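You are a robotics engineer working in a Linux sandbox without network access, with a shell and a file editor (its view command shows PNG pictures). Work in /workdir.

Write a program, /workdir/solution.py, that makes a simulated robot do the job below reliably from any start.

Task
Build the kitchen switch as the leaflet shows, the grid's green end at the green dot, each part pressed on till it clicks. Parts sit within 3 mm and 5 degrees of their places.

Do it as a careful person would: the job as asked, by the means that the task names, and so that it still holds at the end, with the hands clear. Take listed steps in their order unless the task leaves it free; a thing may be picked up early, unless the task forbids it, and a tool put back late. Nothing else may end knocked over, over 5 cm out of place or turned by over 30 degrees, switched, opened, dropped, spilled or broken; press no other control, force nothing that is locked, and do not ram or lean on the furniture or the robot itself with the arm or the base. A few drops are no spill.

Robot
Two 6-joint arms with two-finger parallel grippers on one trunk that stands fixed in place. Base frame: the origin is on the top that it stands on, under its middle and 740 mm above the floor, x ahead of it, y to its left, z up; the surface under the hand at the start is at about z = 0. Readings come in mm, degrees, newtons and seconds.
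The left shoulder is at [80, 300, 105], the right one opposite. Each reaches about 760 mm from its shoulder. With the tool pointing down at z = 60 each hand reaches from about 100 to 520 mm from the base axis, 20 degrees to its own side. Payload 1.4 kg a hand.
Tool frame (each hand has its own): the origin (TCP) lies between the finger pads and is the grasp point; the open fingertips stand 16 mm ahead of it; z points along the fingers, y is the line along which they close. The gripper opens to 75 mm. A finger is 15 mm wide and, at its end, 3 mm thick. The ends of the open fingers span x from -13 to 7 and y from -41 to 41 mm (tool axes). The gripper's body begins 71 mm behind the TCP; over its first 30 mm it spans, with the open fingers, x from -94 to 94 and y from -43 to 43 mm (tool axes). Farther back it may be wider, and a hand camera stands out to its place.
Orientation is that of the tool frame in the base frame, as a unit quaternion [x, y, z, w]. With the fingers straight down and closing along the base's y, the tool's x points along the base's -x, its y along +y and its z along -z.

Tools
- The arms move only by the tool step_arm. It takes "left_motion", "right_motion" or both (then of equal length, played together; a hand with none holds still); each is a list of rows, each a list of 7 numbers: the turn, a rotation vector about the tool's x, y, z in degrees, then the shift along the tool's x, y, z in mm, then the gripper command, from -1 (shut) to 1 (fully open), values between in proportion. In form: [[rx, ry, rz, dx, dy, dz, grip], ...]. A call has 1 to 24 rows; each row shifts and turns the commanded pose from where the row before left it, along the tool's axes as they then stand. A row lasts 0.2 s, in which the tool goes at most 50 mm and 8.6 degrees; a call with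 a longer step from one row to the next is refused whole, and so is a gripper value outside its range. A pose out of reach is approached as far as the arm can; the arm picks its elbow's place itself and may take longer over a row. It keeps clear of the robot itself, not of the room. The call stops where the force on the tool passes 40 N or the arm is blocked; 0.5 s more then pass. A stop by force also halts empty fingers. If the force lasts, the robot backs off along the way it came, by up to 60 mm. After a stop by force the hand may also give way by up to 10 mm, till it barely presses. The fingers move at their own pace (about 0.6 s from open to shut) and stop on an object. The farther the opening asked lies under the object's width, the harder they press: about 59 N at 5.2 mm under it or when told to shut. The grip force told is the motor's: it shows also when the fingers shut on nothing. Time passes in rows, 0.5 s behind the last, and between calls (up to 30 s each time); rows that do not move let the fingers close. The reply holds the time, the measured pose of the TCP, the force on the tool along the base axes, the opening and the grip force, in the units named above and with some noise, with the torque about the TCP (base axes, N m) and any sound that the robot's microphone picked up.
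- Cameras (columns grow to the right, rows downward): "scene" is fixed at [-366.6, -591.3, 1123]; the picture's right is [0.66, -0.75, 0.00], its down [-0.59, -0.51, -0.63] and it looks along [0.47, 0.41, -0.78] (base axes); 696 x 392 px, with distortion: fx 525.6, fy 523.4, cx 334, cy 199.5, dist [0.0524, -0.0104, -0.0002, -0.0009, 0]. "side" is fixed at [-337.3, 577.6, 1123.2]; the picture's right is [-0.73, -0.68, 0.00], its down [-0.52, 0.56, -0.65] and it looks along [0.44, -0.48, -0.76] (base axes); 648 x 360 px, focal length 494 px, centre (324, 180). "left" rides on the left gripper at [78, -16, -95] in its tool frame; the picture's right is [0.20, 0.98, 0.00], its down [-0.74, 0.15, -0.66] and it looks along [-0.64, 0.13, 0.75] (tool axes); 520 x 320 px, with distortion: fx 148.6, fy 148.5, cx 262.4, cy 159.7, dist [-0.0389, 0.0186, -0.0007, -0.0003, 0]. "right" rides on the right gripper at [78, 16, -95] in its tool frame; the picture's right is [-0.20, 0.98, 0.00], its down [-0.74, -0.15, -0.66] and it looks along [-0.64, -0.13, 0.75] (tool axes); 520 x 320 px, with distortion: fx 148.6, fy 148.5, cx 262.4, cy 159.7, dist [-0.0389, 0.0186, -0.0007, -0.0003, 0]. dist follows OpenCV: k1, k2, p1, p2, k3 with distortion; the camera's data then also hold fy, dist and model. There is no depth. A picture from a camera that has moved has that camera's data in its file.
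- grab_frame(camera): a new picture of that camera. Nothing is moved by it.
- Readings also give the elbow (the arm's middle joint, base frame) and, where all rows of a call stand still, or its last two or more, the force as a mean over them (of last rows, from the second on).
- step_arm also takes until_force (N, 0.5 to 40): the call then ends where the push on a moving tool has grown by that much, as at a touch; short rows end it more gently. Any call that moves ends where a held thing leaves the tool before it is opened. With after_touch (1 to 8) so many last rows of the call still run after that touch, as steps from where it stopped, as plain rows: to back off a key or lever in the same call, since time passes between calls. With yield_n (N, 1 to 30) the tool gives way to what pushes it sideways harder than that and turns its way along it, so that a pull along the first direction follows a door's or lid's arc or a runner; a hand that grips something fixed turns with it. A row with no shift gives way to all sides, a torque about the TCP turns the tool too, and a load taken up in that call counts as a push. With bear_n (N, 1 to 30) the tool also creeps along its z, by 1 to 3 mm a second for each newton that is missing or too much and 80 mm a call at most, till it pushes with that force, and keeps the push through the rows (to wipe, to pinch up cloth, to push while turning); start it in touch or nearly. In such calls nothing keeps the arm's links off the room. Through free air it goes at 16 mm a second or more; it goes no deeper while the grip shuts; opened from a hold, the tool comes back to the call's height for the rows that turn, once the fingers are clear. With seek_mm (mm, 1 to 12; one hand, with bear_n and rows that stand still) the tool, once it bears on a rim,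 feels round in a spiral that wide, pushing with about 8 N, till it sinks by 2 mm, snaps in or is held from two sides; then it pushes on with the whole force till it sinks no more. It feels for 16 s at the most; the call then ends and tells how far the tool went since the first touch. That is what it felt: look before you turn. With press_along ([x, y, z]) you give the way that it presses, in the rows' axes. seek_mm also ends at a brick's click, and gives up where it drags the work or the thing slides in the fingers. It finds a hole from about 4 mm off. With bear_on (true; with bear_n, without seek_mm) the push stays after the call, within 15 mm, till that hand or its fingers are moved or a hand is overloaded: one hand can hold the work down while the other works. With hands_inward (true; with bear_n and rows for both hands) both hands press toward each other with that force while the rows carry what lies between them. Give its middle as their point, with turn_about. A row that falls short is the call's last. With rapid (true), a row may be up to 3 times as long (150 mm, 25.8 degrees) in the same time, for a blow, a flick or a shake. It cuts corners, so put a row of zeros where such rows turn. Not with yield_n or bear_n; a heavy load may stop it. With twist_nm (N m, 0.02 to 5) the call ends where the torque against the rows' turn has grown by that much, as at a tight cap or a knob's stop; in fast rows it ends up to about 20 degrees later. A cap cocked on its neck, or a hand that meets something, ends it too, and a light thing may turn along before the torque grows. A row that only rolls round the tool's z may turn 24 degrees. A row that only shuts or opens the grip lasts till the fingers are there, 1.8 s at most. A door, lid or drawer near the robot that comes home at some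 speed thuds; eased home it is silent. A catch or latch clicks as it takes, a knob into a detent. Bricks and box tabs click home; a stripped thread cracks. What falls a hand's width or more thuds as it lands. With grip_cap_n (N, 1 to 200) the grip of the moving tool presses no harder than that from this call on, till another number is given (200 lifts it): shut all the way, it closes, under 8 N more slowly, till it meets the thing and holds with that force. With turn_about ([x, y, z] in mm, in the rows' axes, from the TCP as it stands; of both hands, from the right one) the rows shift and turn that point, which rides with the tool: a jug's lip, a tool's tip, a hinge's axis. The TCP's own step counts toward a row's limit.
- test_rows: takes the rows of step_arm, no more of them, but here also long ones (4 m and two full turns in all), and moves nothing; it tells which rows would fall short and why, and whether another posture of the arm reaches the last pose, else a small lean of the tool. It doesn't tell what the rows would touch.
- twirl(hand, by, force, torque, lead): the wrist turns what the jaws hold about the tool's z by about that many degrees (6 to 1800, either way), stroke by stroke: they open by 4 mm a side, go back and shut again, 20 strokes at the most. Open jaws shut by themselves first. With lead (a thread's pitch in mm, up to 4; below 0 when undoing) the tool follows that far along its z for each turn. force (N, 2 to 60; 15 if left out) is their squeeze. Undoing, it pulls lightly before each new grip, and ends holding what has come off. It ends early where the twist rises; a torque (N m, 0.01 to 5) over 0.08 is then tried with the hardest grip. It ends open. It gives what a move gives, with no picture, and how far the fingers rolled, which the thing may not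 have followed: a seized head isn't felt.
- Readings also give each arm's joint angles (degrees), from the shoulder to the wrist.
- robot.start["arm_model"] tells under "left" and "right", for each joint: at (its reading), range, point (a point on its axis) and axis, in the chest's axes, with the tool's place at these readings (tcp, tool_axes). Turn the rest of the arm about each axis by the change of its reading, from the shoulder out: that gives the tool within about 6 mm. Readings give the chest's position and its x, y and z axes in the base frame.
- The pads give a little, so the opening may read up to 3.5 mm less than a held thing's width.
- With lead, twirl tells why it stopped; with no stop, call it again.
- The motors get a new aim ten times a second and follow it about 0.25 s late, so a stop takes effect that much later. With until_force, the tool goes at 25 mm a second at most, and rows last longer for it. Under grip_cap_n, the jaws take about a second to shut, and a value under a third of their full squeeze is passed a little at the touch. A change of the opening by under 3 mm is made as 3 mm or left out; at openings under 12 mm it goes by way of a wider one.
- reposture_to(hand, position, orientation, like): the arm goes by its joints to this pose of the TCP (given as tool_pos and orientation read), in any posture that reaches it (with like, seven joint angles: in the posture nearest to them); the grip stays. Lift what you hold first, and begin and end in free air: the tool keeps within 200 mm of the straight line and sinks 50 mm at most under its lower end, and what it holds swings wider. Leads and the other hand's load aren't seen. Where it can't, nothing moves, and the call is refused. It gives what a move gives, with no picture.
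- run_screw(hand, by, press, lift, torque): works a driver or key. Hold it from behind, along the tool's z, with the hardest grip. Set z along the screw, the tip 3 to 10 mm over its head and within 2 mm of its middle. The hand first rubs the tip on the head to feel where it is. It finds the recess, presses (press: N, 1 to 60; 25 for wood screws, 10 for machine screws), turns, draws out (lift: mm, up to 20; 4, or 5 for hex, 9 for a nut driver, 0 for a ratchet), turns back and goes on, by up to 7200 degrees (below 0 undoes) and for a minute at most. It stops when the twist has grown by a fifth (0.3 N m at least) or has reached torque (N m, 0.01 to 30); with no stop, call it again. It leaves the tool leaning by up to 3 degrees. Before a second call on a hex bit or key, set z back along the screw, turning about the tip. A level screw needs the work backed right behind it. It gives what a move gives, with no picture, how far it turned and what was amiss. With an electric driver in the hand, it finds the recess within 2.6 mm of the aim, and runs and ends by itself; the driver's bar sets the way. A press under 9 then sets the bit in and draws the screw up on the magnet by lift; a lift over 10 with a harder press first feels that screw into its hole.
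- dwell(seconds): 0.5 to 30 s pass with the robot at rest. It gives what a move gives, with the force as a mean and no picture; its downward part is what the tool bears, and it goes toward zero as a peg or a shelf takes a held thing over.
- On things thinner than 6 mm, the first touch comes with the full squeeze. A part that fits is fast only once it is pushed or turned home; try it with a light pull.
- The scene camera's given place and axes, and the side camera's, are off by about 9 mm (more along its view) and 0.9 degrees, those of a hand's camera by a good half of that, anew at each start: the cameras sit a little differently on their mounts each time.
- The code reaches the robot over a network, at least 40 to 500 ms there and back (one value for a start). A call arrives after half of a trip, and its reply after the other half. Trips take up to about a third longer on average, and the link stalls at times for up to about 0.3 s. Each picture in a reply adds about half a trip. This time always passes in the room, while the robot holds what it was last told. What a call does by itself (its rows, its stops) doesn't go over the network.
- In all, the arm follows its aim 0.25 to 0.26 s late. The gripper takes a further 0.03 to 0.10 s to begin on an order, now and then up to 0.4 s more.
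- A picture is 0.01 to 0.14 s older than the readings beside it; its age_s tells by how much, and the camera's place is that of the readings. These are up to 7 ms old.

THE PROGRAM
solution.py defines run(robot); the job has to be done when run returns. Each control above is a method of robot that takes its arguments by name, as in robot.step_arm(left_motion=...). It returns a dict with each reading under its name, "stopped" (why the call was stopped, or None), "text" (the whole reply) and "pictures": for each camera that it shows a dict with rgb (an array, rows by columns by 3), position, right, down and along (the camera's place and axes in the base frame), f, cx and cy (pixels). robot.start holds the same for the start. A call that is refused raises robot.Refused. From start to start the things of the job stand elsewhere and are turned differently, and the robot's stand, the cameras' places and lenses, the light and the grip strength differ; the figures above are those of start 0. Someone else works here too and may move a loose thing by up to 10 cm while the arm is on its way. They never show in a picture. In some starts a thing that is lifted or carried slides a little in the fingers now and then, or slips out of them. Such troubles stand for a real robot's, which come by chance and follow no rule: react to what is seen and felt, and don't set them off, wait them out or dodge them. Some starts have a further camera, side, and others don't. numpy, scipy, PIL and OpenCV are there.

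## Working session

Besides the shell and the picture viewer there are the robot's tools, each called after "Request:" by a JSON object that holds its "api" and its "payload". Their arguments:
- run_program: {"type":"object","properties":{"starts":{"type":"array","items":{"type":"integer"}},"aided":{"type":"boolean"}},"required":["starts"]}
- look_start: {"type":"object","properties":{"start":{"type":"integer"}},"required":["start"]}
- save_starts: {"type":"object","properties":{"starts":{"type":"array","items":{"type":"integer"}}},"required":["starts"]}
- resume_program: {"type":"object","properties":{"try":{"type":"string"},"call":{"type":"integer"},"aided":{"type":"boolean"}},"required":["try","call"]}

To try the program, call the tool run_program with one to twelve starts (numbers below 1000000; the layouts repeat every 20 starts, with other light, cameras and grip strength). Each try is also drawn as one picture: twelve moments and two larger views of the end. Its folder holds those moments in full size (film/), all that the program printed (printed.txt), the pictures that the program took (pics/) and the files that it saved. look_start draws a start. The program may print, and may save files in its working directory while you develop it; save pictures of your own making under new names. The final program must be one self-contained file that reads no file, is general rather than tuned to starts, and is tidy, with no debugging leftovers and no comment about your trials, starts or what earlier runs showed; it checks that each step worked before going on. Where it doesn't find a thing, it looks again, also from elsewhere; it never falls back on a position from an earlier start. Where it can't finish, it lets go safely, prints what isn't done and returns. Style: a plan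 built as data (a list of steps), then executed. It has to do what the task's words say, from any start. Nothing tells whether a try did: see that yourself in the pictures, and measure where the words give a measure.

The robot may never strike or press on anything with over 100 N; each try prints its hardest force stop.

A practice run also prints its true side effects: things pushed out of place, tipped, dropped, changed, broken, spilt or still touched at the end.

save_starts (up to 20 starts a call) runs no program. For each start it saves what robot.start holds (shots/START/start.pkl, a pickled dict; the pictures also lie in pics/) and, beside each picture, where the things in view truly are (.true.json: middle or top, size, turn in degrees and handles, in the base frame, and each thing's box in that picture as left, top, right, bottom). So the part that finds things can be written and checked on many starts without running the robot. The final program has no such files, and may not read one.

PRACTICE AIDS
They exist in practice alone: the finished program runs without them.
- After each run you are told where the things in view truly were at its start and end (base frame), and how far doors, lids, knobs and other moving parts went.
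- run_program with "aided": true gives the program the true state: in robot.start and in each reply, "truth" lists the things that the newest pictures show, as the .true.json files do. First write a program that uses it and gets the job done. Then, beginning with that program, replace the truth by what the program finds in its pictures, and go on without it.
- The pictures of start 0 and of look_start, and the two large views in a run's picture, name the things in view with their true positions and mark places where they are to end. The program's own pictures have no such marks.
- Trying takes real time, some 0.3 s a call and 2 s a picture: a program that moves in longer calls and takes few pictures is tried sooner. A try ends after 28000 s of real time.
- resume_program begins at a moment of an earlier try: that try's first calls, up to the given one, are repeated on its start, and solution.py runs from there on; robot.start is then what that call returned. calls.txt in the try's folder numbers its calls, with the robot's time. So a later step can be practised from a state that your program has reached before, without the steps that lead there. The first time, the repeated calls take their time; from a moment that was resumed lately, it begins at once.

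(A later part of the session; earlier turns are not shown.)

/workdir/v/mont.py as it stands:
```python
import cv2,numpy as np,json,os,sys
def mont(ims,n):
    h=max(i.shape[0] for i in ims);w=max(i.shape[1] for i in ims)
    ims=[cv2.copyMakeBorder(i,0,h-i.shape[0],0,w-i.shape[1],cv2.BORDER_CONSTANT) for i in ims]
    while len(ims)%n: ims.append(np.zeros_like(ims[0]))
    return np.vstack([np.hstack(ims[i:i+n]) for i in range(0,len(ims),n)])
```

```bash
cd /workdir; ls -R runs/002_start0 | head -40; cut -c1-330 runs/002_start0/printed.txt | grep -v '^left\|^chest' | head -60; head -5 runs/002_start0/calls.txt | cut -c1-200
```

```text
runs/002_start0:
calls.txt
film
film.png
pics
printed.txt
solution.py

runs/002_start0/film:
00_0s.png
01_0s.png
02_6s.png
03_6s.png
04_12s.png
05_12s.png
06_17s.png
07_17s.png
08_23s.png
09_23s.png
10_26s.png
11_26s.png

runs/002_start0/pics:
000_left.json
000_left.png
000_right.json
000_right.png
000_scene.json
000_scene.png
000_side.json
000_side.png
030_right.json
030_right.png
/workdir/runs/002_start0 ['.link', 'solution.py', 'printed.txt', 'pics'] True 3.13.15 (main, Aug  5 2026, 12:25:43) [GCC 15.3.0] 2
['Refused', 'start']
t: 0.9
right_tool_pos: [398.3, -293.9, 121.9]
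right_orientation: [0.0, 1.0, 0.008, -0.008]
right_force: [-0.8, -0.4, -0.5]
right_mean force: [0.24, -0.12, 0.12]
right_wrist_torque: [0.02, 0.01, -0.02]
right_opening: 75.1
right_finger_force: 0.1
right_joint angles: [0.5, 25.8, 0.0, 73.7, 81.4, 89.1, 0.5]
right_elbow: [195.1, -299.2, 342.9]
right joints allow a turn about the tool's z of: [120.0, -120.0]
wall 0.43 [] {'stopped': None, 't': 0.9, 'right_tool_pos': [398.3, -293.9, 121.9], 'right_orientation': [0.0, 1.0, 0.008, -0.008], 'right_force': [-0.8, -0.4, -0.5], 'right_mean force': [0.24, -0.12, 0.12], 'right_wrist_torque': [0.02, 0.01, -0.02], 'right_opening': 75.1, 'right_finger_force': 0.1, 'right_joint angles': [0.5, 25
wall 0.9 [] {'stopped': None, 't': 1.8, 'right_tool_pos': [398.3, -293.9, 121.9], 'right_orientation': [0.0, 1.0, 0.008, -0.008], 'right_force': [-0.6, -0.5, 0.0], 'right_mean force': [0.06, 0.14, 0.21], 'right_wrist_torque': [0.02, 0.04, -0.01], 'right_opening': 75.1, 'right_finger_force': 0.0, 'right_joint angles': [0.5, 25.8,
wall 1.41 [] {'stopped': None, 't': 2.8, 'right_tool_pos': [398.3, -294.0, 121.9], 'right_orientation': [0.0, 1.0, 0.008, -0.008], 'right_force': [0.0, -0.8, 0.3], 'right_mean force': [-0.41, 0.0, -0.22], 'right_wrist_torque': [0.02, 0.01, -0.01], 'right_opening': 75.1, 'right_finger_force': 0.0, 'right_joint angles': [0.5, 25.8
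wall 1.93 [] {'stopped': None, 't': 3.7, 'right_tool_pos': [398.3, -294.0, 121.9], 'right_orientation': [0.0, 1.0, 0.008, -0.008], 'right_force': [0.4, 0.4, 0.6], 'right_mean force': [0.06, -0.01, 0.07], 'right_wrist_torque': [0.0, 0.01, -0.03], 'right_opening': 75.1, 'right_finger_force': 0.1, 'right_joint angles': [0.5, 25.8, 
wall 2.55 [] {'stopped': None, 't': 4.9, 'right_tool_pos': [357.4, -294.3, 122.1], 'right_orientation': [0.0, 1.0, 0.008, -0.021], 'right_force': [2.0, -0.2, 1.5], 'right_wrist_torque': [-0.02, 0.01, 0.0], 'right_opening': 75.1, 'right_finger_force': 0.1, 'right_joint angles': [0.5, 17.4, 0.0, 85.6, 79.4, 89.1, 0.5], 'right_elbo
wall 3.01 [] {'stopped': None, 't': 5.8, 'right_tool_pos': [358.9, -294.2, 121.0], 'right_orientation': [0.0, 1.0, 0.008, -0.016], 'right_force': [3.0, 0.2, 0.8], 'right_wrist_torque': [-0.02, 0.06, 0.0], 'right_opening': 75.1, 'right_finger_force': 0.2, 'right_joint angles': [0.5, 17.4, 0.0, 85.8, 78.8, 89.1, 0.5], 'right_elbow
wall 3.72 [] {'stopped': None, 't': 6.8, 'right_tool_pos': [357.9, -294.1, 119.8], 'right_orientation': [-0.001, 1.0, 0.008, -0.019], 'right_force': [3.1, -1.2, 0.8], 'right_wrist_torque': [0.01, 0.05, -0.01], 'right_opening': 75.1, 'right_finger_force': 0.0, 'right_joint angles': [0.6, 17.3, 0.0, 86.2, 78.7, 89.1, 0.5], 'right_
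wall 4.21 [] {'stopped': None, 't': 7.7, 'right_tool_pos': [357.1, -293.8, 119.4], 'right_orientation': [-0.001, 1.0, 0.008, -0.02], 'right_force': [3.2, -1.0, 0.5], 'right_wrist_torque': [0.01, -0.02, 0.02], 'right_opening': 75.1, 'right_finger_force': 0.1, 'right_joint angles': [0.6, 17.3, 0.0, 86.3, 78.6, 89.1, 0.5], 'right_e
wall 4.73 [] {'stopped': None, 't': 8.7, 'right_tool_pos': [356.1, -293.8, 118.8], 'right_orientation': [-0.001, 1.0, 0.008, -0.021], 'right_force': [3.6, -0.4, 1.0], 'right_wrist_torque': [-0.01, 0.05, -0.01], 'right_opening': 75.1, 'right_finger_force': 0.1, 'right_joint angles': [0.6, 17.1, 0.0, 86.7, 78.6, 89.1, 0.5], 'right
wall 5.28 [] {'stopped': None, 't': 9.6, 'right_tool_pos': [355.6, -294.2, 119.3], 'right_orientation': [-0.001, 1.0, 0.008, -0.02], 'right_force': [3.2, 0.1, 0.9], 'right_wrist_torque': [-0.02, 0.05, 0.01], 'right_opening': 75.1, 'right_finger_force': 0.1, 'right_joint angles': [0.5, 16.9, 0.0, 86.8, 78.5, 89.1, 0.5], 'right_el
wall 5.8 [] {'stopped': None, 't': 10.6, 'right_tool_pos': [354.0, -294.1, 119.3], 'right_orientation': [-0.001, 1.0, 0.008, -0.02], 'right_force': [3.4, -0.9, 0.2], 'right_wrist_torque': [0.0, 0.03, -0.02], 'right_opening': 75.1, 'right_finger_force': 0.1, 'right_joint angles': [0.6, 16.6, 0.0, 87.2, 78.5, 89.1, 0.5], 'right_el
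wall 6.32 [] {'stopped': None, 't': 11.5, 'right_tool_pos': [353.9, -294.0, 119.8], 'right_orientation': [-0.001, 1.0, 0.008, -0.019], 'right_force': [3.3, -0.3, 1.9], 'right_wrist_torque': [0.02, 0.01, 0.03], 'right_opening': 75.1, 'right_finger_force': 0.1, 'right_joint angles': [0.6, 16.5, 0.0, 87.2, 78.5, 89.1, 0.5], 'right_
wall 7.08 [] {'stopped': None, 't': 12.5, 'right_tool_pos': [353.9, -294.1, 119.8], 'right_orientation': [-0.001, 1.0, 0.008, -0.019], 'right_force': [1.8, -0.2, 0.9], 'right_wrist_torque': [0.02, 0.03, -0.01], 'right_opening': 75.1, 'right_finger_force': 0.1, 'right_joint angles': [0.6, 16.5, 0.0, 87.2, 78.5, 89.1, 0.5], 'right
wall 7.62 [] {'stopped': None, 't': 13.4, 'right_tool_pos': [353.9, -293.8, 119.8], 'right_orientation': [-0.001, 1.0, 0.008, -0.019], 'right_force': [1.1, -0.4, 0.2], 'right_wrist_torque': [-0.01, 0.04, 0.02], 'right_opening': 75.1, 'right_finger_force': 0.0, 'right_joint angles': [0.6, 16.5, 0.0, 87.2, 78.5, 89.1, 0.5], 'right
wall 8.14 [] {'stopped': None, 't': 14.4, 'right_tool_pos': [353.9, -294.0, 119.8], 'right_orientation': [-0.001, 1.0, 0.008, -0.019], 'right_force': [1.2, 0.6, 0.2], 'right_wrist_torque': [-0.03, 0.04, -0.01], 'right_opening': 75.1, 'right_finger_force': 0.1, 'right_joint angles': [0.6, 16.5, 0.0, 87.2, 78.5, 89.1, 0.5], 'right
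wall 8.6 [] {'stopped': None, 't': 15.3, 'right_tool_pos': [354.0, -293.8, 119.8], 'right_orientation': [-0.001, 1.0, 0.008, -0.019], 'right_force': [1.3, 0.4, 0.2], 'right_wrist_torque': [0.04, 0.03, 0.05], 'right_opening': 75.1, 'right_finger_force': 0.0, 'right_joint angles': [0.6, 16.5, 0.0, 87.2, 78.5, 89.1, 0.5], 'right_el
wall 9.09 [] {'stopped': None, 't': 16.3, 'right_tool_pos': [354.2, -294.0, 119.7], 'right_orientation': [-0.001, 1.0, 0.008, -0.019], 'right_force': [0.2, 0.7, 0.3], 'right_wrist_torque': [0.01, 0.0, 0.02], 'right_opening': 75.1, 'right_finger_force': 0.0, 'right_joint angles': [0.6, 16.6, 0.0, 87.2, 78.5, 89.1, 0.5], 'right_el
wall 9.59 [] {'stopped': None, 't': 17.2, 'right_tool_pos': [354.2, -294.1, 119.8], 'right_orientation': [0.0, 1.0, 0.008, -0.019], 'right_force': [0.2, 0.0, -1.5], 'right_wrist_torque': [0.0, 0.01, 0.02], 'right_opening': 75.1, 'right_finger_force': 0.1, 'right_joint angles': [0.5, 16.6, 0.0, 87.1, 78.5, 89.1, 0.5], 'right_elbo
wall 10.36 [] {'stopped': None, 't': 18.2, 'right_tool_pos': [354.4, -293.9, 120.5], 'right_orientation': [-0.001, 1.0, 0.008, -0.019], 'right_force': [-1.8, -1.2, -1.7], 'right_wrist_torque': [0.0, 0.01, 0.01], 'right_opening': 75.1, 'right_finger_force': 0.0, 'right_joint angles': [0.6, 16.6, 0.0, 87.0, 78.6, 89.1, 0.5], 'righ
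wall 10.99 [] {'stopped': None, 't': 19.1, 'right_tool_pos': [355.9, -294.3, 122.2], 'right_orientation': [-0.001, 1.0, 0.008, -0.016], 'right_force': [-1.1, -0.3, -1.5], 'right_wrist_torque': [0.01, -0.04, -0.01], 'right_opening': 75.1, 'right_finger_force': 0.1, 'right_joint angles': [0.5, 16.6, 0.0, 86.5, 78.7, 89.1, 0.5], 'r
wall 11.52 [] {'stopped': None, 't': 20.1, 'right_tool_pos': [357.4, -294.4, 123.6], 'right_orientation': [0.0, 1.0, 0.008, -0.013], 'right_force': [-2.4, 0.6, -1.4], 'right_wrist_torque': [0.0, -0.04, 0.02], 'right_opening': 75.1, 'right_finger_force': 0.2, 'right_joint angles': [0.5, 16.6, 0.0, 86.1, 78.7, 89.1, 0.5], 'right_e
wall 12.08 [] {'stopped': None, 't': 21.1, 'right_tool_pos': [357.6, -294.3, 123.6], 'right_orientation': [-0.001, 1.0, 0.008, -0.012], 'right_force': [-0.6, 0.9, -0.8], 'right_wrist_torque': [-0.02, -0.03, 0.03], 'right_opening': 75.1, 'right_finger_force': 0.0, 'right_joint angles': [0.5, 16.6, 0.0, 86.1, 78.7, 89.1, 0.5], 'ri
wall 12.62 [] {'stopped': None, 't': 22.0, 'right_tool_pos': [357.8, -294.3, 123.7], 'right_orientation': [-0.001, 1.0, 0.008, -0.012], 'right_force': [0.1, -0.7, -0.6], 'right_wrist_torque': [-0.01, -0.01, 0.02], 'right_opening': 75.1, 'right_finger_force': 0.1, 'right_joint angles': [0.5, 16.6, 0.0, 86.1, 78.7, 89.1, 0.5], 'ri
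wall 13.18 [] {'stopped': None, 't': 22.9, 'right_tool_pos': [358.1, -294.3, 123.6], 'right_orientation': [-0.001, 1.0, 0.008, -0.011], 'right_force': [-0.2, 0.6, -0.3], 'right_wrist_torque': [-0.01, -0.02, 0.01], 'right_opening': 75.1, 'right_finger_force': 0.0, 'right_joint angles': [0.5, 16.6, 0.0, 86.1, 78.6, 89.1, 0.5], 'ri
wall 13.95 [] {'stopped': None, 't': 23.9, 'right_tool_pos': [358.2, -294.3, 123.5], 'right_orientation': [-0.001, 1.0, 0.008, -0.011], 'right_force': [1.0, 0.5, 0.9], 'right_wrist_torque': [-0.03, 0.03, -0.03], 'right_opening': 75.1, 'right_finger_force': 0.0, 'right_joint angles': [0.5, 16.6, 0.0, 86.1, 78.6, 89.1, 0.5], 'righ
taken
wall 14.43 ['right'] {'stopped': None, 'taken': ''}
{'stopped': None, 'text': 'right hand would fall short: row 1, 2 (row 1: joint 4 at its end (1 is at the shoulder); short by 1.0 mm and 51.0 degrees; another posture of the arm reaches the last pose)', 'right hand would fall short': 'row 1, 2 (row 1: joint 4 at its end (1 is at the shoulder); short by 1.0 mm and 51.0 degrees; an
t: 26.2
right_tool_pos: [358.2, -294.3, 123.5]
right_orientation: [-0.001, 1.0, 0.008, -0.011]
right_force: [0.7, 0.2, 1.4]
right_mean force: [0.36, -0.02, 0.2]
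right_wrist_torque: [0.01, 0.01, 0.01]
right_opening: 75.1
right_finger_force: 0.1
right_joint angles: [0.5, 16.6, 0.0, 86.1, 78.6, 89.1, 0.5]
right_elbow: [155.0, -298.9, 358.0]
1 0.9 s step_arm
2 1.8 s step_arm
3 2.8 s step_arm
4 3.7 s step_arm
5 4.9 s step_arm
```

```bash
cd /workdir; cat > dev/base.py <<'E'
import numpy as np, cv2
from scipy.spatial.transform import Rotation as Rot
np.set_printoptions(precision=2,suppress=True,linewidth=160)
UP=np.array([0,0,1.])
def unit(v): v=np.asarray(v,float); return v/np.linalg.norm(v)
def rv(v): return Rot.from_rotvec(np.radians(np.asarray(v,float))).as_matrix()
def rx(a): return rv([a,0,0])
def ry(a): return rv([0,a,0])
def rz(a): return rv([0,0,a])
def logr(R): return np.degrees(Rot.from_matrix(R).as_rotvec())
def pose(R=None,p=(0,0,0)):
    T=np.eye(4)
    if R is not None: T[:3,:3]=R
    T[:3,3]=p; return T
def inv(T): return pose(T[:3,:3].T,-T[:3,:3].T@T[:3,3])
def app(T,P): return np.asarray(P,float)@T[:3,:3].T+T[:3,3]
def frame(z,y,p):
    z=unit(z); x=unit(np.cross(y,z)); return pose(np.column_stack([x,np.cross(z,x),z]),p)
SIDE={'left':1,'right':-1}
R0=np.array([[0,0,1.],[0,1,0],[-1,0,0]])
FA=np.degrees(np.arctan2(60,245)); FL=np.hypot(60,245)
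LO=np.array([-148,-88,2,-88,2,-118.]); HI=np.array([173,118,175,88,178,118.])
def fk(h,q,links=False):
    s=SIDE[h]
    T=pose(rz(-s*q[0]),(60,300*s,105))@pose(ry(q[1]),(20,0,0)); a=T
    T=T@pose(ry(q[2]-90),(0,0,264)); b=T
    T=T@pose(ry(q[3]),(245,0,60)); c=T
    T=T@pose(rz(s*(q[4]-90)),(74,0,0)); d=T
    T=T@pose(rx(-s*q[5]))@pose(R0,(166.3,0,-44))
    return (T,a,b,c,d) if links else T
def ik(h,T):
    s=SIDE[h]; W=app(T,(-44,0,-166.3))-(60,300*s,105)
    a=np.degrees(np.arctan2(W[1],W[0])); R=rz(-a)@T[:3,:3]; z=R[:,2]
    b=np.degrees(np.arcsin(np.clip(z[1],-1,1))); p=np.degrees(np.arctan2(-z[2],z[0]))
    M=(ry(p)@rz(b)).T@R@R0.T; c=np.degrees(np.arctan2(M[2,1],M[1,1]))
    r=np.hypot(W[0],W[1])-20-74*np.cos(np.radians(p)); u=W[2]+74*np.sin(np.radians(p)); D=np.hypot(r,u)
    k=(264**2+D*D-FL**2)/(2*264*D)
    if abs(k)>1: return None
    q2=np.degrees(np.arctan2(r,u)-np.arccos(k))
    e=np.array([r,u])-264*np.array([np.sin(np.radians(q2)),np.cos(np.radians(q2))])
    f=np.degrees(np.arctan2(-e[1],e[0]))+FA
    return np.array([-s*a,q2,f-q2+90,p-f,90+s*b,-s*c])
def margin(q): return -99 if q is None else min((q-LO).min(),(HI-q).min())
def camT(p): 
    R=np.column_stack([p['right'],p['down'],p['along']]); U,_,V=np.linalg.svd(R); return pose(U@V,p['position'])
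class Arm:
    def __init__(s,robot,h):
        s.robot=robot;s.h=h;s.read(robot.start);s.cmd=s.T.copy();s.grip=1
    def read(s,r):
        h=s.h
        s.T=pose(Rot.from_quat(r[h+'_orientation']).as_matrix(),r[h+'_tool_pos'])
        s.q=np.delete(r[h+'_joint angles'],2); s.F=np.array(r[h+'_force']); s.open=r[h+'_opening']; s.r=r
    def send(s,poses,**kw):
        for i in range(0,len(poses),24):
            rows=[]
            for P in poses[i:i+24]:
                D=inv(s.cmd)@P; rows.append([*map(float,logr(D[:3,:3])),*map(float,D[:3,3]),float(s.grip)]); s.cmd=P
            r=s.robot.step_arm(**{s.h+'_motion':rows},**kw); s.read(r)
            if r['stopped']: print('STOP',r['stopped']); s.cmd=s.T.copy(); break
        return r
    def line(s,T,mm=35,deg=7,**kw):
        A=s.cmd; w=logr(A[:3,:3].T@T[:3,:3]); d=T[:3,3]-A[:3,3]
        n=int(max(1,np.ceil(np.linalg.norm(d)/mm),np.ceil(np.linalg.norm(w)/deg)))
        return s.send([pose(A[:3,:3]@rv(w*t),A[:3,3]+d*t) for t in np.arange(1,n+1)/n],**kw)
    def joint(s,T,mm=35,deg=7):
        a=ik(s.h,s.cmd); b=ik(s.h,T); assert margin(b)>0,b
        n=1
        while True:
            P=[fk(s.h,a+(b-a)*t) for t in np.arange(n+1)/n]
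            D=[inv(x)@y for x,y in zip(P,P[1:])]
            if all(np.linalg.norm(d[:3,3])<mm and np.linalg.norm(logr(d[:3,:3]))<deg for d in D): break
            n+=1
        return s.send(P[1:])
    def shut(s,g,**kw):
        s.grip=g; return s.send([s.cmd],**kw)
    def snap(s): return s.robot.grab_frame(camera=s.h)['pictures'][s.h]
E
cat > dev/t1.py <<'E'
import sys;sys.path.insert(0,'dev')
from base import *
import pickle
for s in [0,14]:
  d=pickle.load(open(f'shots/{s}/start.pkl','rb'))
  for h in SIDE:
    q=np.delete(d[h+'_joint angles'],2);T=fk(h,q);print(T[:3,3],d[h+'_tool_pos'],Rot.from_matrix(T[:3,:3]).as_quat(),d[h+'_orientation'],ik(h,T)-q)
    Tm=pose(Rot.from_quat(d[h+'_orientation']).as_matrix(),d[h+'_tool_pos'])
    print((inv(T)@camT(d['pictures'][h]))[:3].round(3).tolist())
# inward tilt limits
for r in [150,200,250,300,350,400,450,500]:
  out=[]
  for z in [20,70,120]:
    ok=[a for a in range(-60,91,2) if margin(ik('right',frame((np.sin(np.radians(a)),0,-np.cos(np.radians(a))),(0,1,0),(60+r,-300,z))))>2]
    out.append((min(ok),max(ok)) if ok else None)
  print(r,out)
E
python3 dev/t1.py
```

```text
[397.51 293.3  113.34] [397.4, 293.1, 113.3] [-0.    1.   -0.01 -0.01] [-0.003, 1.0, -0.007, -0.005] [-0.  0. -0.  0.  0. -0.]
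[[0.202, -0.738, -0.644, 78.943], [0.979, 0.151, 0.134, -14.713], [-0.001, -0.658, 0.753, -93.922]]
[ 398.64 -294.05  121.87] [398.2, -294.2, 122.0] [ 0.    1.    0.01 -0.01] [0.0, 1.0, 0.008, -0.008] [-0.  0. -0.  0.  0.  0.]
[[-0.203, -0.738, -0.644, 78.051], [0.979, -0.154, -0.132, 15.225], [-0.001, -0.657, 0.753, -94.678]]
[397.23 293.59 107.81] [397.0, 293.8, 108.2] [-0.    1.   -0.01 -0.01] [-0.005, 1.0, -0.006, -0.005] [-0.  0. -0.  0.  0. -0.]
[[0.204, -0.738, -0.643, 77.277], [0.979, 0.154, 0.135, -14.866], [-0.0, -0.657, 0.754, -94.695]]
[ 186.39 -628.2   119.54] [186.1, -628.4, 119.4] [ 0.01  1.    0.   -0.01] [0.011, 1.0, 0.0, -0.005] [-0. -0.  0. -0.  0. -0.]
[[-0.202, -0.74, -0.642, 78.572], [0.979, -0.153, -0.132, 15.752], [-0.001, -0.655, 0.755, -94.462]]
150 [(-54, 48), (-38, 54), (-16, 60)]
200 [(-44, 52), (-30, 66), (-16, 72)]
250 [(-34, 58), (-24, 68), (-12, 80)]
300 [(-26, 66), (-18, 74), (-8, 84)]
350 [(-18, 78), (-12, 86), (-2, 90)]
400 [(-10, 80), (-4, 88), (4, 90)]
450 [(-2, 84), (4, 90), (10, 90)]
500 [(8, 88), (14, 90), (20, 90)]
```

```bash
cd /workdir; cat > solution.py <<'E'
import sys;sys.path.insert(0,'/workdir/dev')
from base import *
def run(robot):
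    R=Arm(robot,'right');L=Arm(robot,'left')
    tr={t['name']:t for t in robot.start['truth']}
    for A in (R,L): A.line(pose(A.cmd[:3,:3],A.cmd[:3,3]+(-60,0,10)))
    # leaflet
    def view(A,T):
        q=ik(A.h,T)
        if margin(q)<2: print('skip',q);return
        A.joint(T); A.snap(); print(A.T[:3,3],T[:3,3])
    for A,ys in((R,(-150,-17)),(L,(120,))):
      for y in ys:
        for z in (190,110,50):
            x=487+z*0.42
            zt=unit((1,0,-0.45)); 
            T=frame(zt,(0,1,0),(x-45,y,z+50)); view(A,T)
      A.joint(frame((0,0,-1),(0,1,0),(330,SIDE[A.h]*330,120)))
    # parts
    for A,names in((R,['dimmer module','black switch module','red switch module','fuse module','fuse carrier','dimmer knob']),(L,['switch grid','switch cover plate'])):
      for n in names:
        c=np.array(tr[n]['centre'])
        for az in (-70,0,70):
            a0=np.degrees(np.arctan2(c[1]-300*SIDE[A.h],c[0]-60))+az
            Rm=rz(a0)@ry(-32)@np.diag([-1,1,-1.])
            T=pose(Rm,(0,0,0)); cam=np.array([78,-16*SIDE[A.h],-95]); d=Rm@unit((-0.12,0,1))
            T[:3,3]=c-d*105-Rm@cam
            print(n,az); view(A,T)
      A.joint(frame((0,0,-1),(0,1,0),(330,SIDE[A.h]*330,120)))
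E
```

```text
(no output)
```

Request:
{"api": "run_program", "payload": {"starts": [0], "aided": true}}

```text
start 0: the program ran to its end; ended at 128 s after 73 calls; force stops 0; side effects: none; picture: runs/003_start0/film.png
truly, at the start (base frame, mm): switch mounting block middle [295.0, -37.0, 23.0], turned -43.0 degrees; switch grid middle [424.0, 296.0, 17.0], turned -108.0 degrees; dimmer module middle [266.0, -375.0, 21.0], turned 112.0 degrees; black switch module middle [319.0, -360.0, 20.0], turned -7.0 degrees; red switch module middle [227.0, -316.0, 20.0], turned -164.0 degrees; fuse module middle [436.0, -293.0, 20.0], turned -44.0 degrees; switch cover plate middle [263.0, 181.0, 16.0], turned -4.0 degrees; fuse carrier middle [418.0, -340.0, 16.0], turned -111.0 degrees; dimmer knob middle [397.0, -390.0, 12.0], turned -150.0 degrees; switch module board middle [330.0, -280.0, 13.0], turned -90.0 degrees; switch frame board middle [340.0, 233.0, 9.0], turned -87.0 degrees; switch leaflet middle [583.0, -17.0, 133.0], turned -91.0 degrees
truly, at the end (base frame, mm): switch mounting block middle [295.0, -37.0, 23.0], turned -43.0 degrees; switch grid middle [424.0, 296.0, 17.0], turned -107.0 degrees; dimmer module middle [266.0, -375.0, 21.0], turned 112.0 degrees; black switch module middle [319.0, -360.0, 20.0], turned -7.0 degrees; red switch module middle [227.0, -316.0, 20.0], turned -164.0 degrees; fuse module middle [462.0, -352.0, 15.0], turned -49.0 degrees; switch cover plate middle [263.0, 181.0, 16.0], turned -4.0 degrees; fuse carrier middle [416.0, -345.0, 16.0], turned -125.0 degrees; dimmer knob middle [397.0, -390.0, 12.0], turned -150.0 degrees; switch module board middle [330.0, -280.0, 13.0],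 turned -90.0 degrees; switch frame board middle [340.0, 233.0, 9.0], turned -87.0 degrees; switch leaflet middle [583.0, -17.0, 133.0], turned -91.0 degrees
[ 520.  -149.3  228. ] [ 521.8 -150.   240. ]
[ 484.9 -151.6  144.6] [ 488.2 -150.   160. ]
[ 458.9 -153.4   91.4] [ 463. -150.  100.]
[523.  -14.3 252.3] [521.8 -17.  240. ]
[485.9 -20.6 136.1] [488.2 -17.  160. ]
[460.  -20.6  89.2] [463. -17. 100.]
[522.  118.6 224.7] [521.8 120.  240. ]
[486.7 120.4 143.8] [488.2 120.  160. ]
[461.7 121.3  93.7] [463. 120. 100.]
dimmer module -70
[ 250.1 -420.1   63. ] [ 250.   -425.63   63.55]
dimmer module 0
[ 307.5 -406.9   63.7] [ 308.11 -407.36   63.55]
dimmer module 70
[ 307.6 -350.8   59.8] [ 310.81 -346.5    63.55]
black switch module -70
[ 298.5 -407.2   57.7] [ 309.25 -412.2    62.55]
black switch module 0
[ 363.3 -386.3   62.9] [ 364.72 -387.01   62.55]
black switch module 70
[ 357.6 -332.3   60. ] [ 360.02 -326.28   62.55]
red switch module -70
[ 231.4 -366.2   65.6] [ 224.21 -369.03   62.55]
red switch module 0
[ 275.3 -337.4   63.9] [ 275.88 -336.76   62.55]
red switch module 70
[ 260.5 -281.6   57. ] [ 263.22 -277.17   62.55]
fuse module -70
[ 429.5 -344.4   59.9] [ 439.27 -346.     62.55]
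fuse module 0
[ 487.7 -307.7   65.7] [ 486.92 -308.05   62.55]
fuse module 70
[ 468.  -257.1   64.3] [ 467.56 -250.3    62.55]
fuse carrier -70
[ 414.6 -387.    53.5] [ 414.38 -392.98   58.55]
fuse carrier 0
[ 464.6 -361.2   51. ] [ 466.55 -361.52   58.55]
fuse carrier 70
[ 454.1 -308.8   59. ] [ 454.83 -301.74   58.55]
dimmer knob -70
[ 385.4 -435.9   49. ] [ 385.52 -441.85   54.55]
dimmer knob 0
[ 440.2 -417.    47.4] [ 441.79 -418.52   54.55]
dimmer knob 70
[ 438.  -365.    55.8] [ 439.12 -357.66   54.55]
switch grid -70
[445.2 261.7  57.8] [455.89 253.54  59.55]
switch grid 0
[472.5 306.7  52.4] [474.81 311.44  59.55]
switch grid 70
[422.  348.4  49.2] [426.87 349.03  59.55]
switch cover plate -70
[275.3 132.6  56.1] [269.62 128.31  58.55]
switch cover plate 0
[313.3 165.3  57.7] [314.77 169.2   58.55]
switch cover plate 70
[288.3 225.   52.9] [291.8  225.62  58.55]
```

```bash
cd /workdir; python3 -c "
import sys,glob;sys.path.insert(0,'v')
from mont import *
fs=sorted(glob.glob('runs/003_start0/pics/*.png'))[4:]
print(len(fs))
ims=[cv2.resize(cv2.imread(f)[0:200,110:410][::-1,::-1],None,fx=1.9,fy=1.9,interpolation=cv2.INTER_CUBIC) for f in fs[:9]]
ims=[ims[i] for i in (6,3,0,7,4,1,8,5,2)]
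cv2.imwrite('v/a.png',mont(ims,3))
ims=[cv2.resize(cv2.imread(f)[0:130,190:340],None,fx=3.6,fy=3.6,interpolation=cv2.INTER_CUBIC) for f in fs[9:18]]
cv2.imwrite('v/b.png',mont(ims,3))
ims=[cv2.resize(cv2.imread(f)[0:130,190:340],None,fx=3.6,fy=3.6,interpolation=cv2.INTER_CUBIC) for f in fs[18:27]]
cv2.imwrite('v/c.png',mont(ims,3))
"
```

```text
33
```

View /workdir/v/a.png

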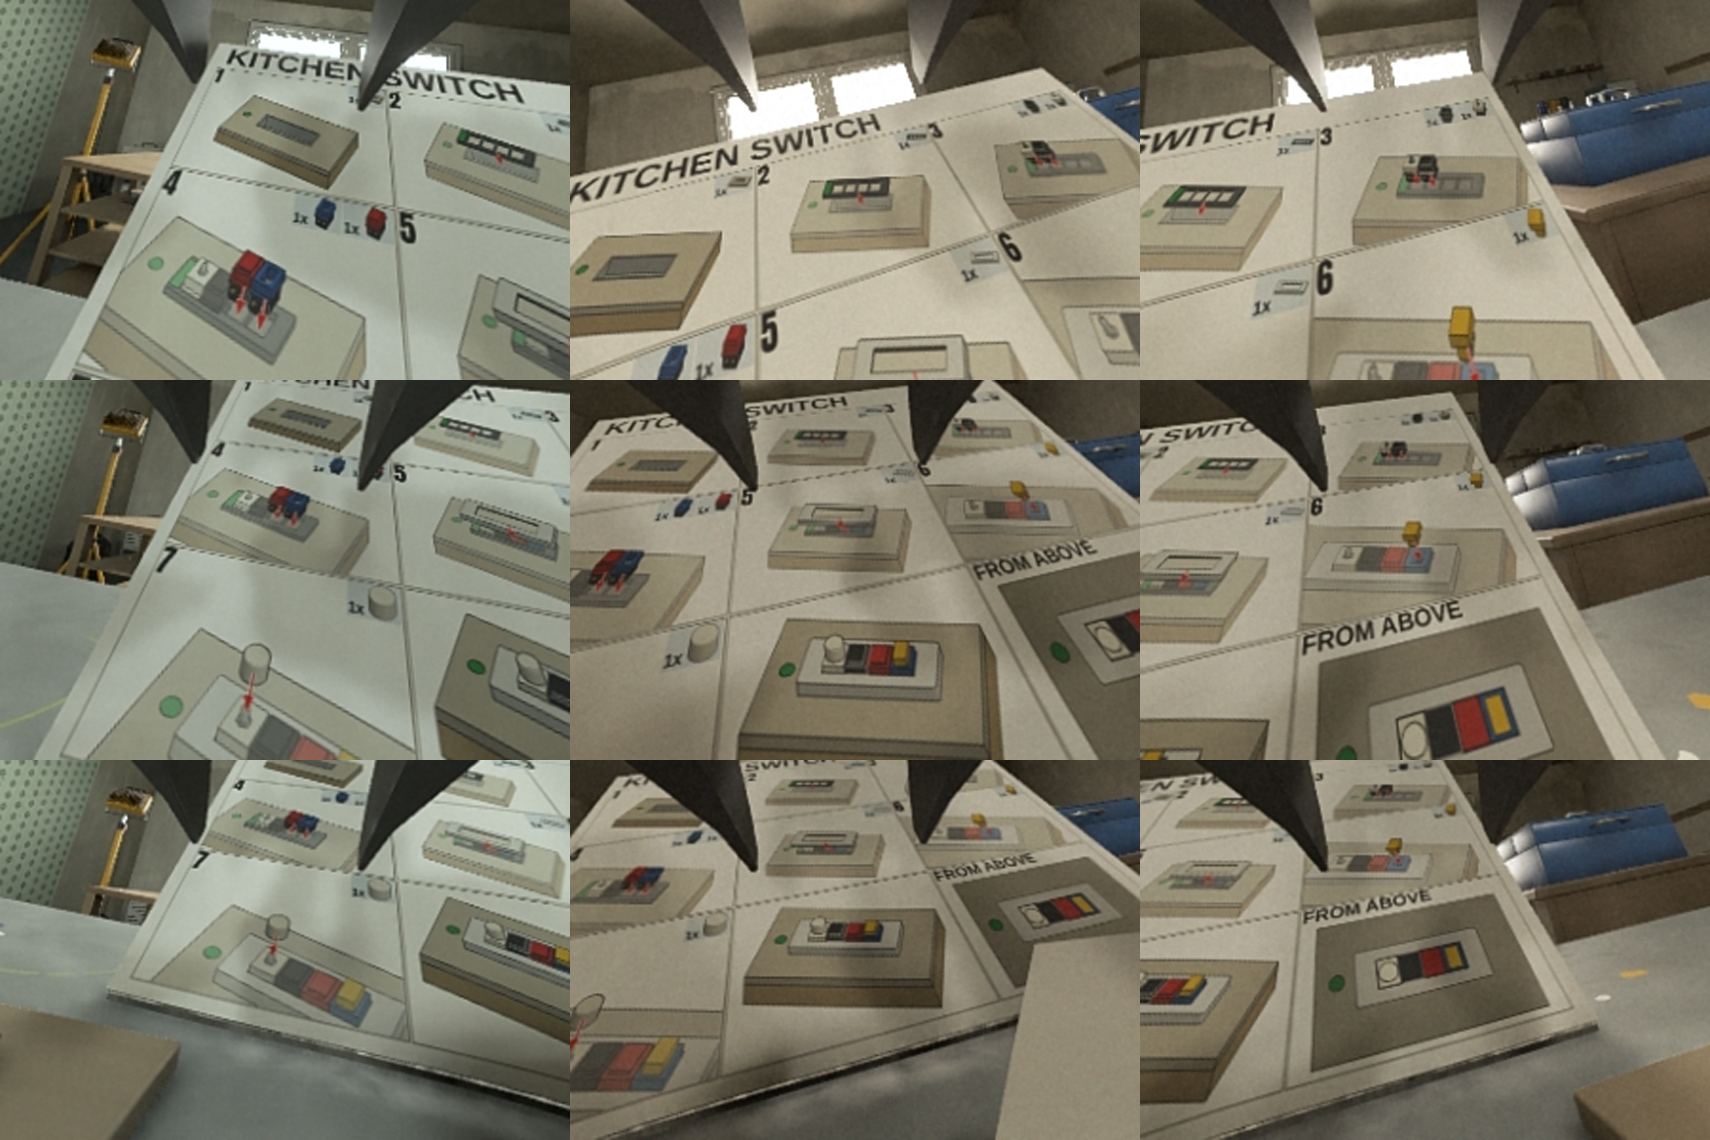

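View /workdir/v/b.png

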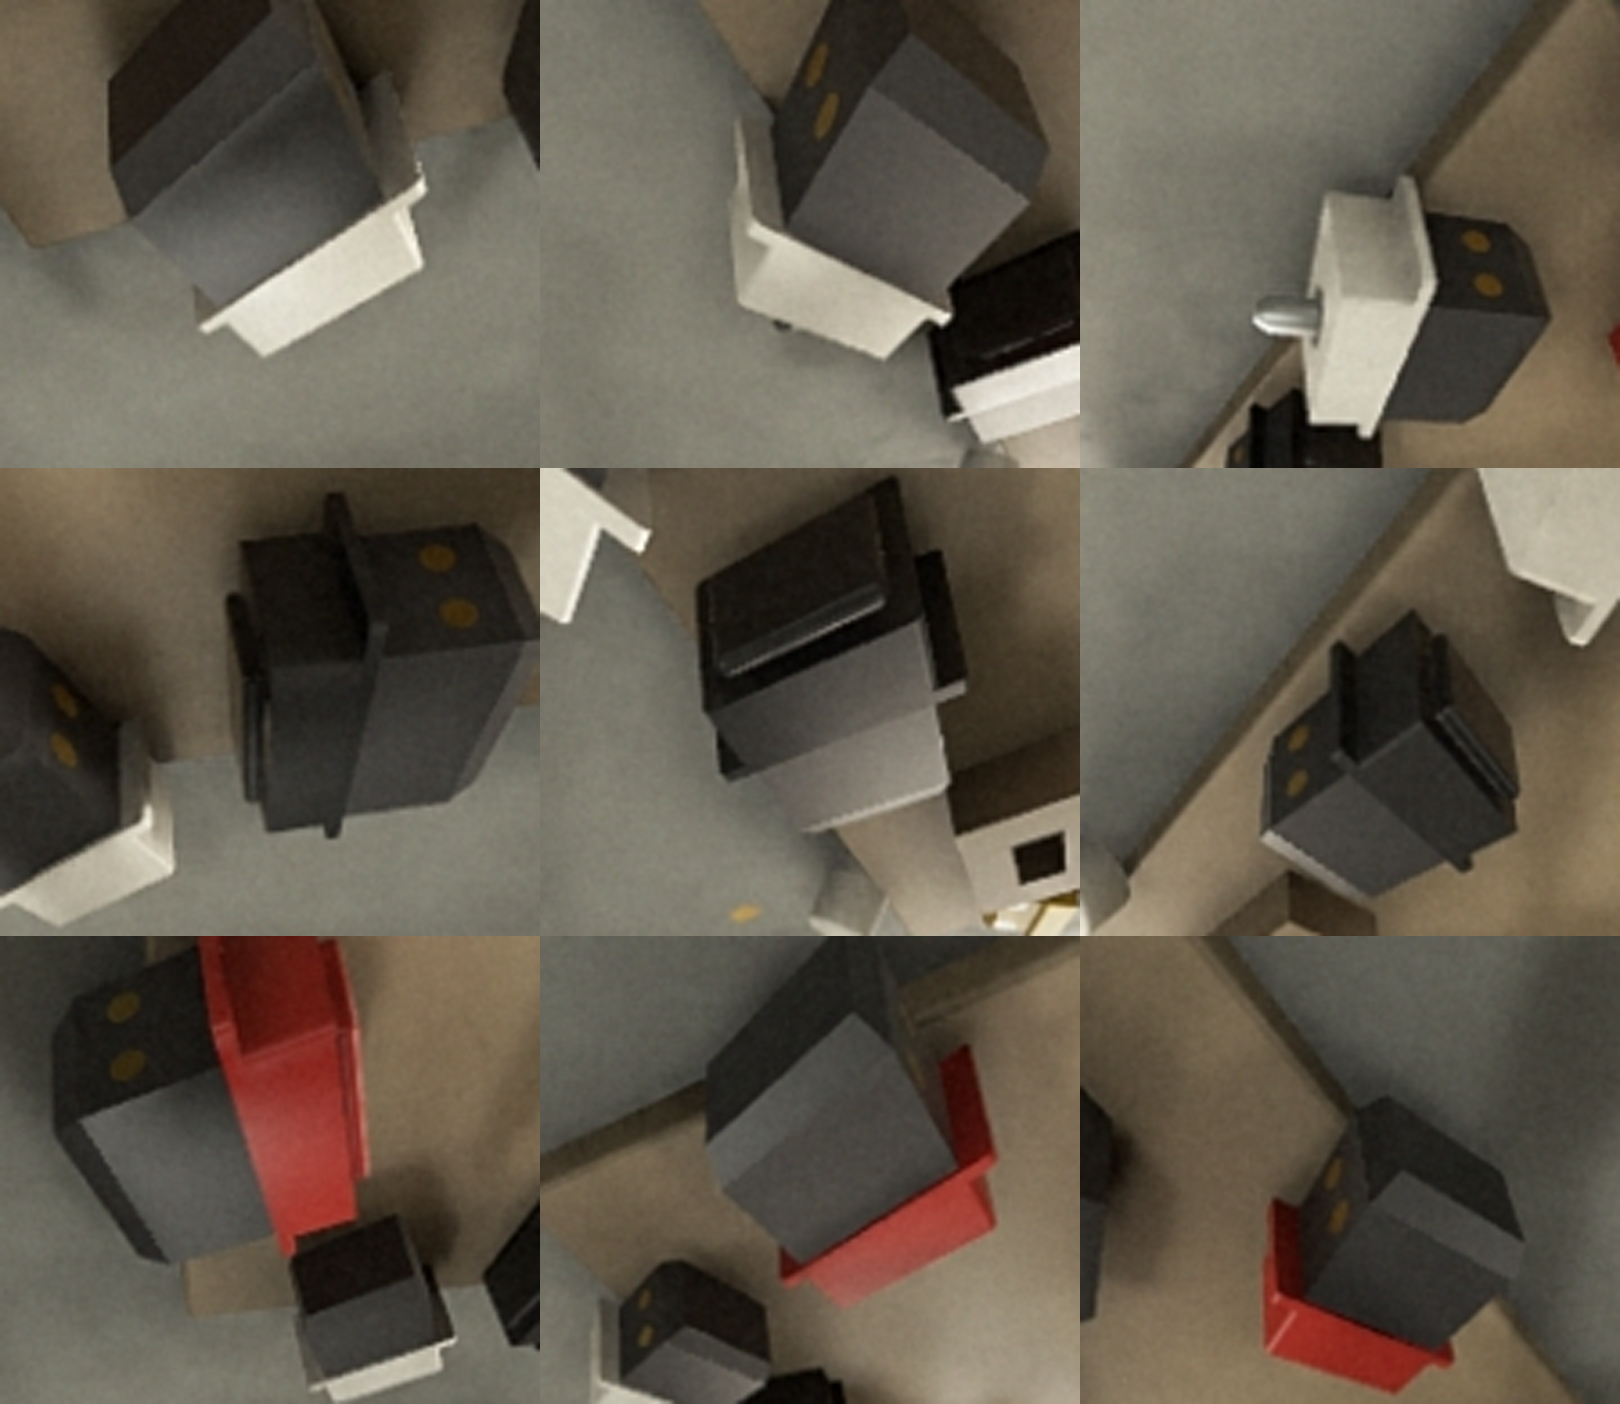

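View /workdir/v/c.png

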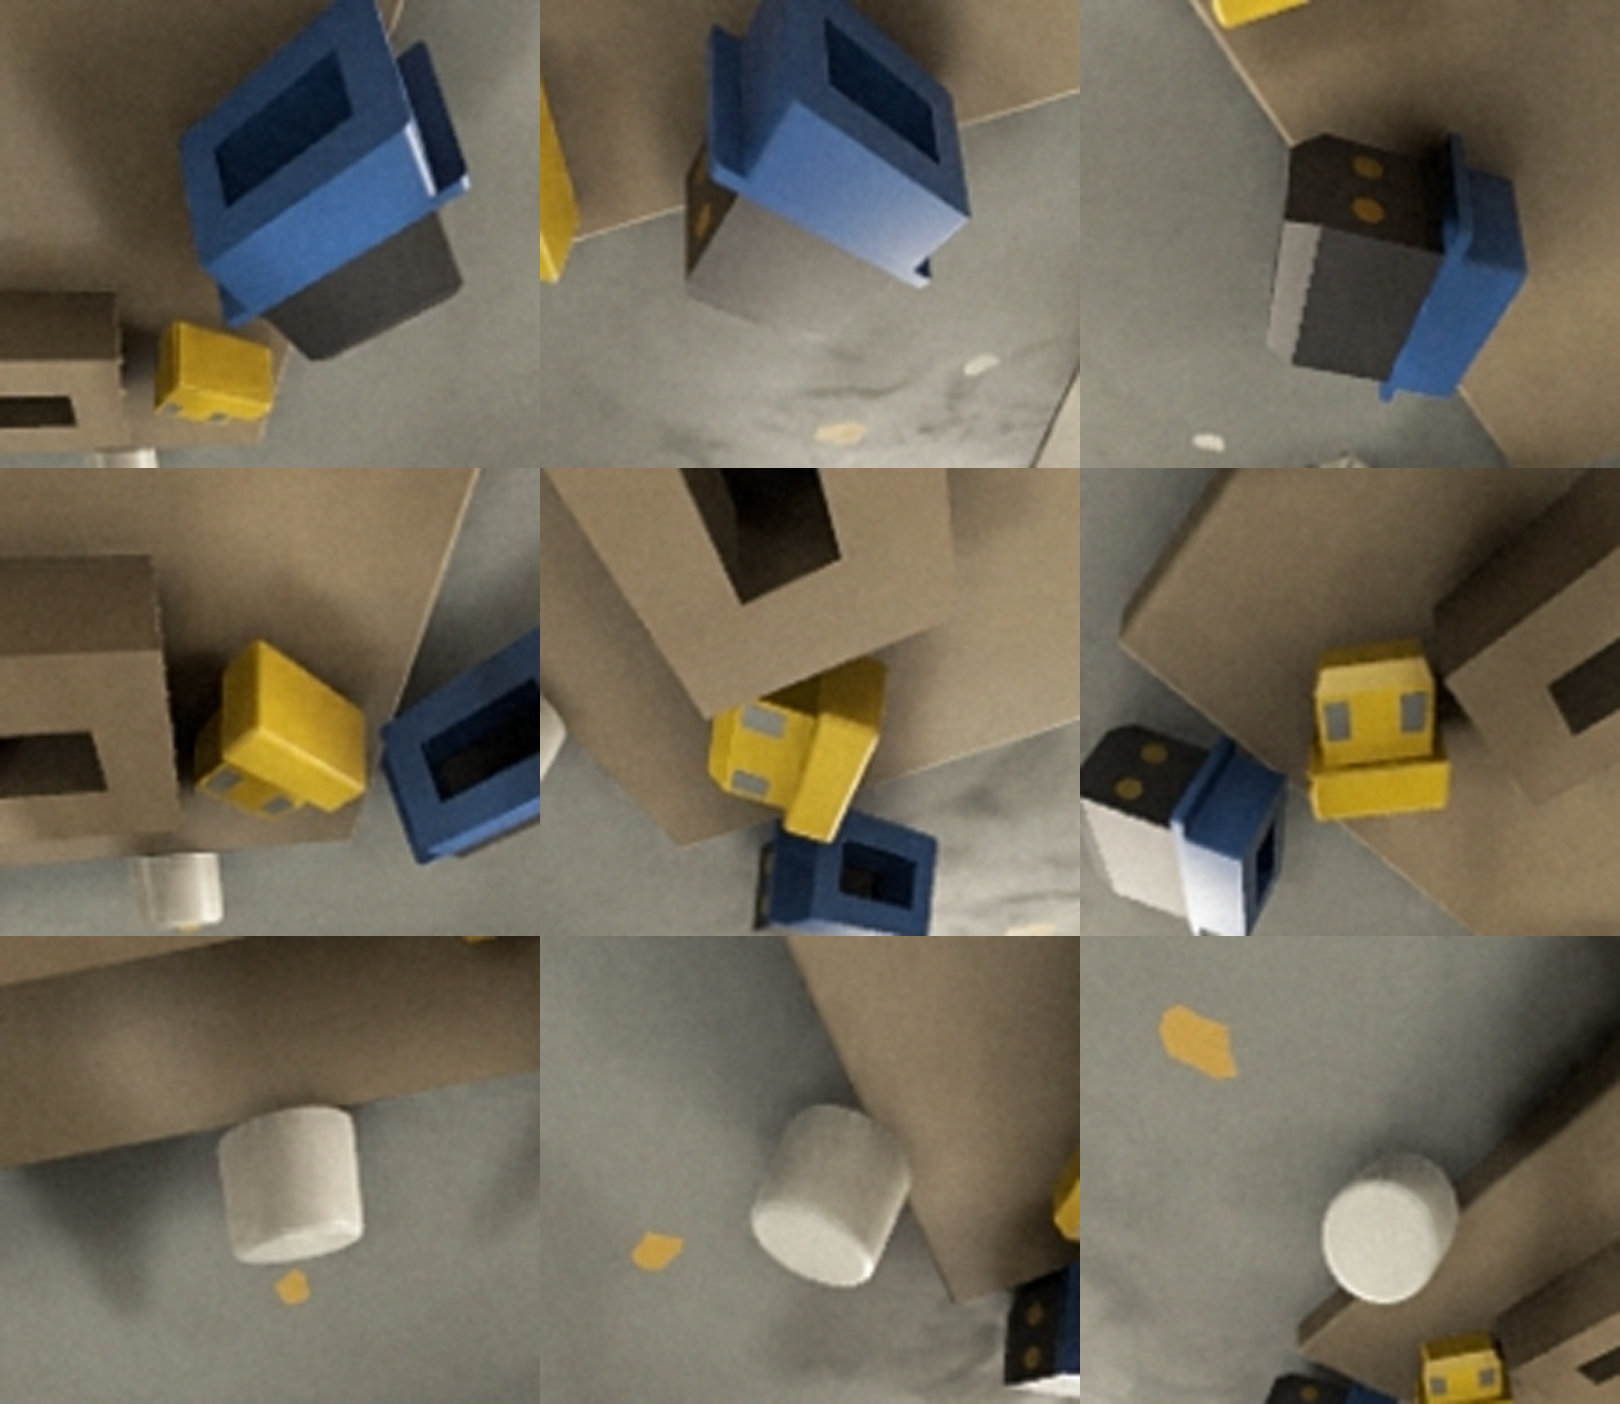

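```bash
cd /workdir; python3 -c "
import sys,glob;sys.path.insert(0,'v')
from mont import *
fs=sorted(glob.glob('runs/003_start0/pics/*.png'))[4:]
ims=[cv2.resize(cv2.imread(f)[0:190,110:410],None,fx=2.6,fy=2.6,interpolation=cv2.INTER_CUBIC) for f in fs[27:33]]
cv2.imwrite('v/a.png',mont(ims,2))
"
cat > dev/t2.py <<'E'
import sys;sys.path.insert(0,'dev')
from base import *
import pickle
for s in range(0,20,3):
  d=pickle.load(open(f'shots/{s}/start.pkl','rb'))
  for h in SIDE:
    Tm=pose(Rot.from_quat(d[h+'_orientation']).as_matrix(),d[h+'_tool_pos'])
    X=(inv(Tm)@camT(d['pictures'][h]));p=d['pictures'][h]
    print(h,X[:3,3],logr(X[:3,:3]),p['f'],p['fy'],p['cx'],p['cy'],p['dist'].tolist())
E
python3 dev/t2.py | sort
```

```text
left [ 76.78 -17.55 -94.02] [-34.36 -28.01  74.69] 148.6 148.5 262.4 159.7 [-0.0389, 0.0186, -0.0007, -0.0003, 0.0]
left [ 77.34 -17.86 -93.94] [-34.34 -28.01  74.67] 148.6 148.5 262.4 159.7 [-0.0389, 0.0186, -0.0007, -0.0003, 0.0]
left [ 77.88 -17.22 -94.32] [-34.21 -28.16  74.68] 148.6 148.5 262.4 159.7 [-0.0389, 0.0186, -0.0007, -0.0003, 0.0]
left [ 78.07 -17.39 -94.47] [-34.41 -28.    74.7 ] 148.6 148.5 262.4 159.7 [-0.0389, 0.0186, -0.0007, -0.0003, 0.0]
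left [ 78.1  -14.92 -94.22] [-34.37 -27.86  74.76] 148.6 148.5 262.4 159.7 [-0.0389, 0.0186, -0.0007, -0.0003, 0.0]
left [ 78.73 -14.75 -94.02] [-34.46 -27.89  74.63] 148.6 148.5 262.4 159.7 [-0.0389, 0.0186, -0.0007, -0.0003, 0.0]
left [ 78.99 -16.9  -93.97] [-34.28 -27.93  74.75] 148.6 148.5 262.4 159.7 [-0.0389, 0.0186, -0.0007, -0.0003, 0.0]
right [ 77.02  16.8  -94.56] [-29.53 -36.2   96.96] 148.6 148.5 262.4 159.7 [-0.0389, 0.0186, -0.0007, -0.0003, 0.0]
right [ 77.27  16.07 -94.55] [-29.58 -36.28  96.91] 148.6 148.5 262.4 159.7 [-0.0389, 0.0186, -0.0007, -0.0003, 0.0]
right [ 77.55  16.83 -94.79] [-29.36 -36.39  96.8 ] 148.6 148.5 262.4 159.7 [-0.0389, 0.0186, -0.0007, -0.0003, 0.0]
right [ 77.62  15.42 -94.54] [-29.6  -36.28  96.84] 148.6 148.5 262.4 159.7 [-0.0389, 0.0186, -0.0007, -0.0003, 0.0]
right [ 78.02  16.68 -94.57] [-29.49 -36.3   96.87] 148.6 148.5 262.4 159.7 [-0.0389, 0.0186, -0.0007, -0.0003, 0.0]
right [ 78.03  17.22 -94.6 ] [-29.54 -36.31  96.68] 148.6 148.5 262.4 159.7 [-0.0389, 0.0186, -0.0007, -0.0003, 0.0]
right [ 78.07  15.58 -94.76] [-29.49 -36.2   96.86] 148.6 148.5 262.4 159.7 [-0.0389, 0.0186, -0.0007, -0.0003, 0.0]
```

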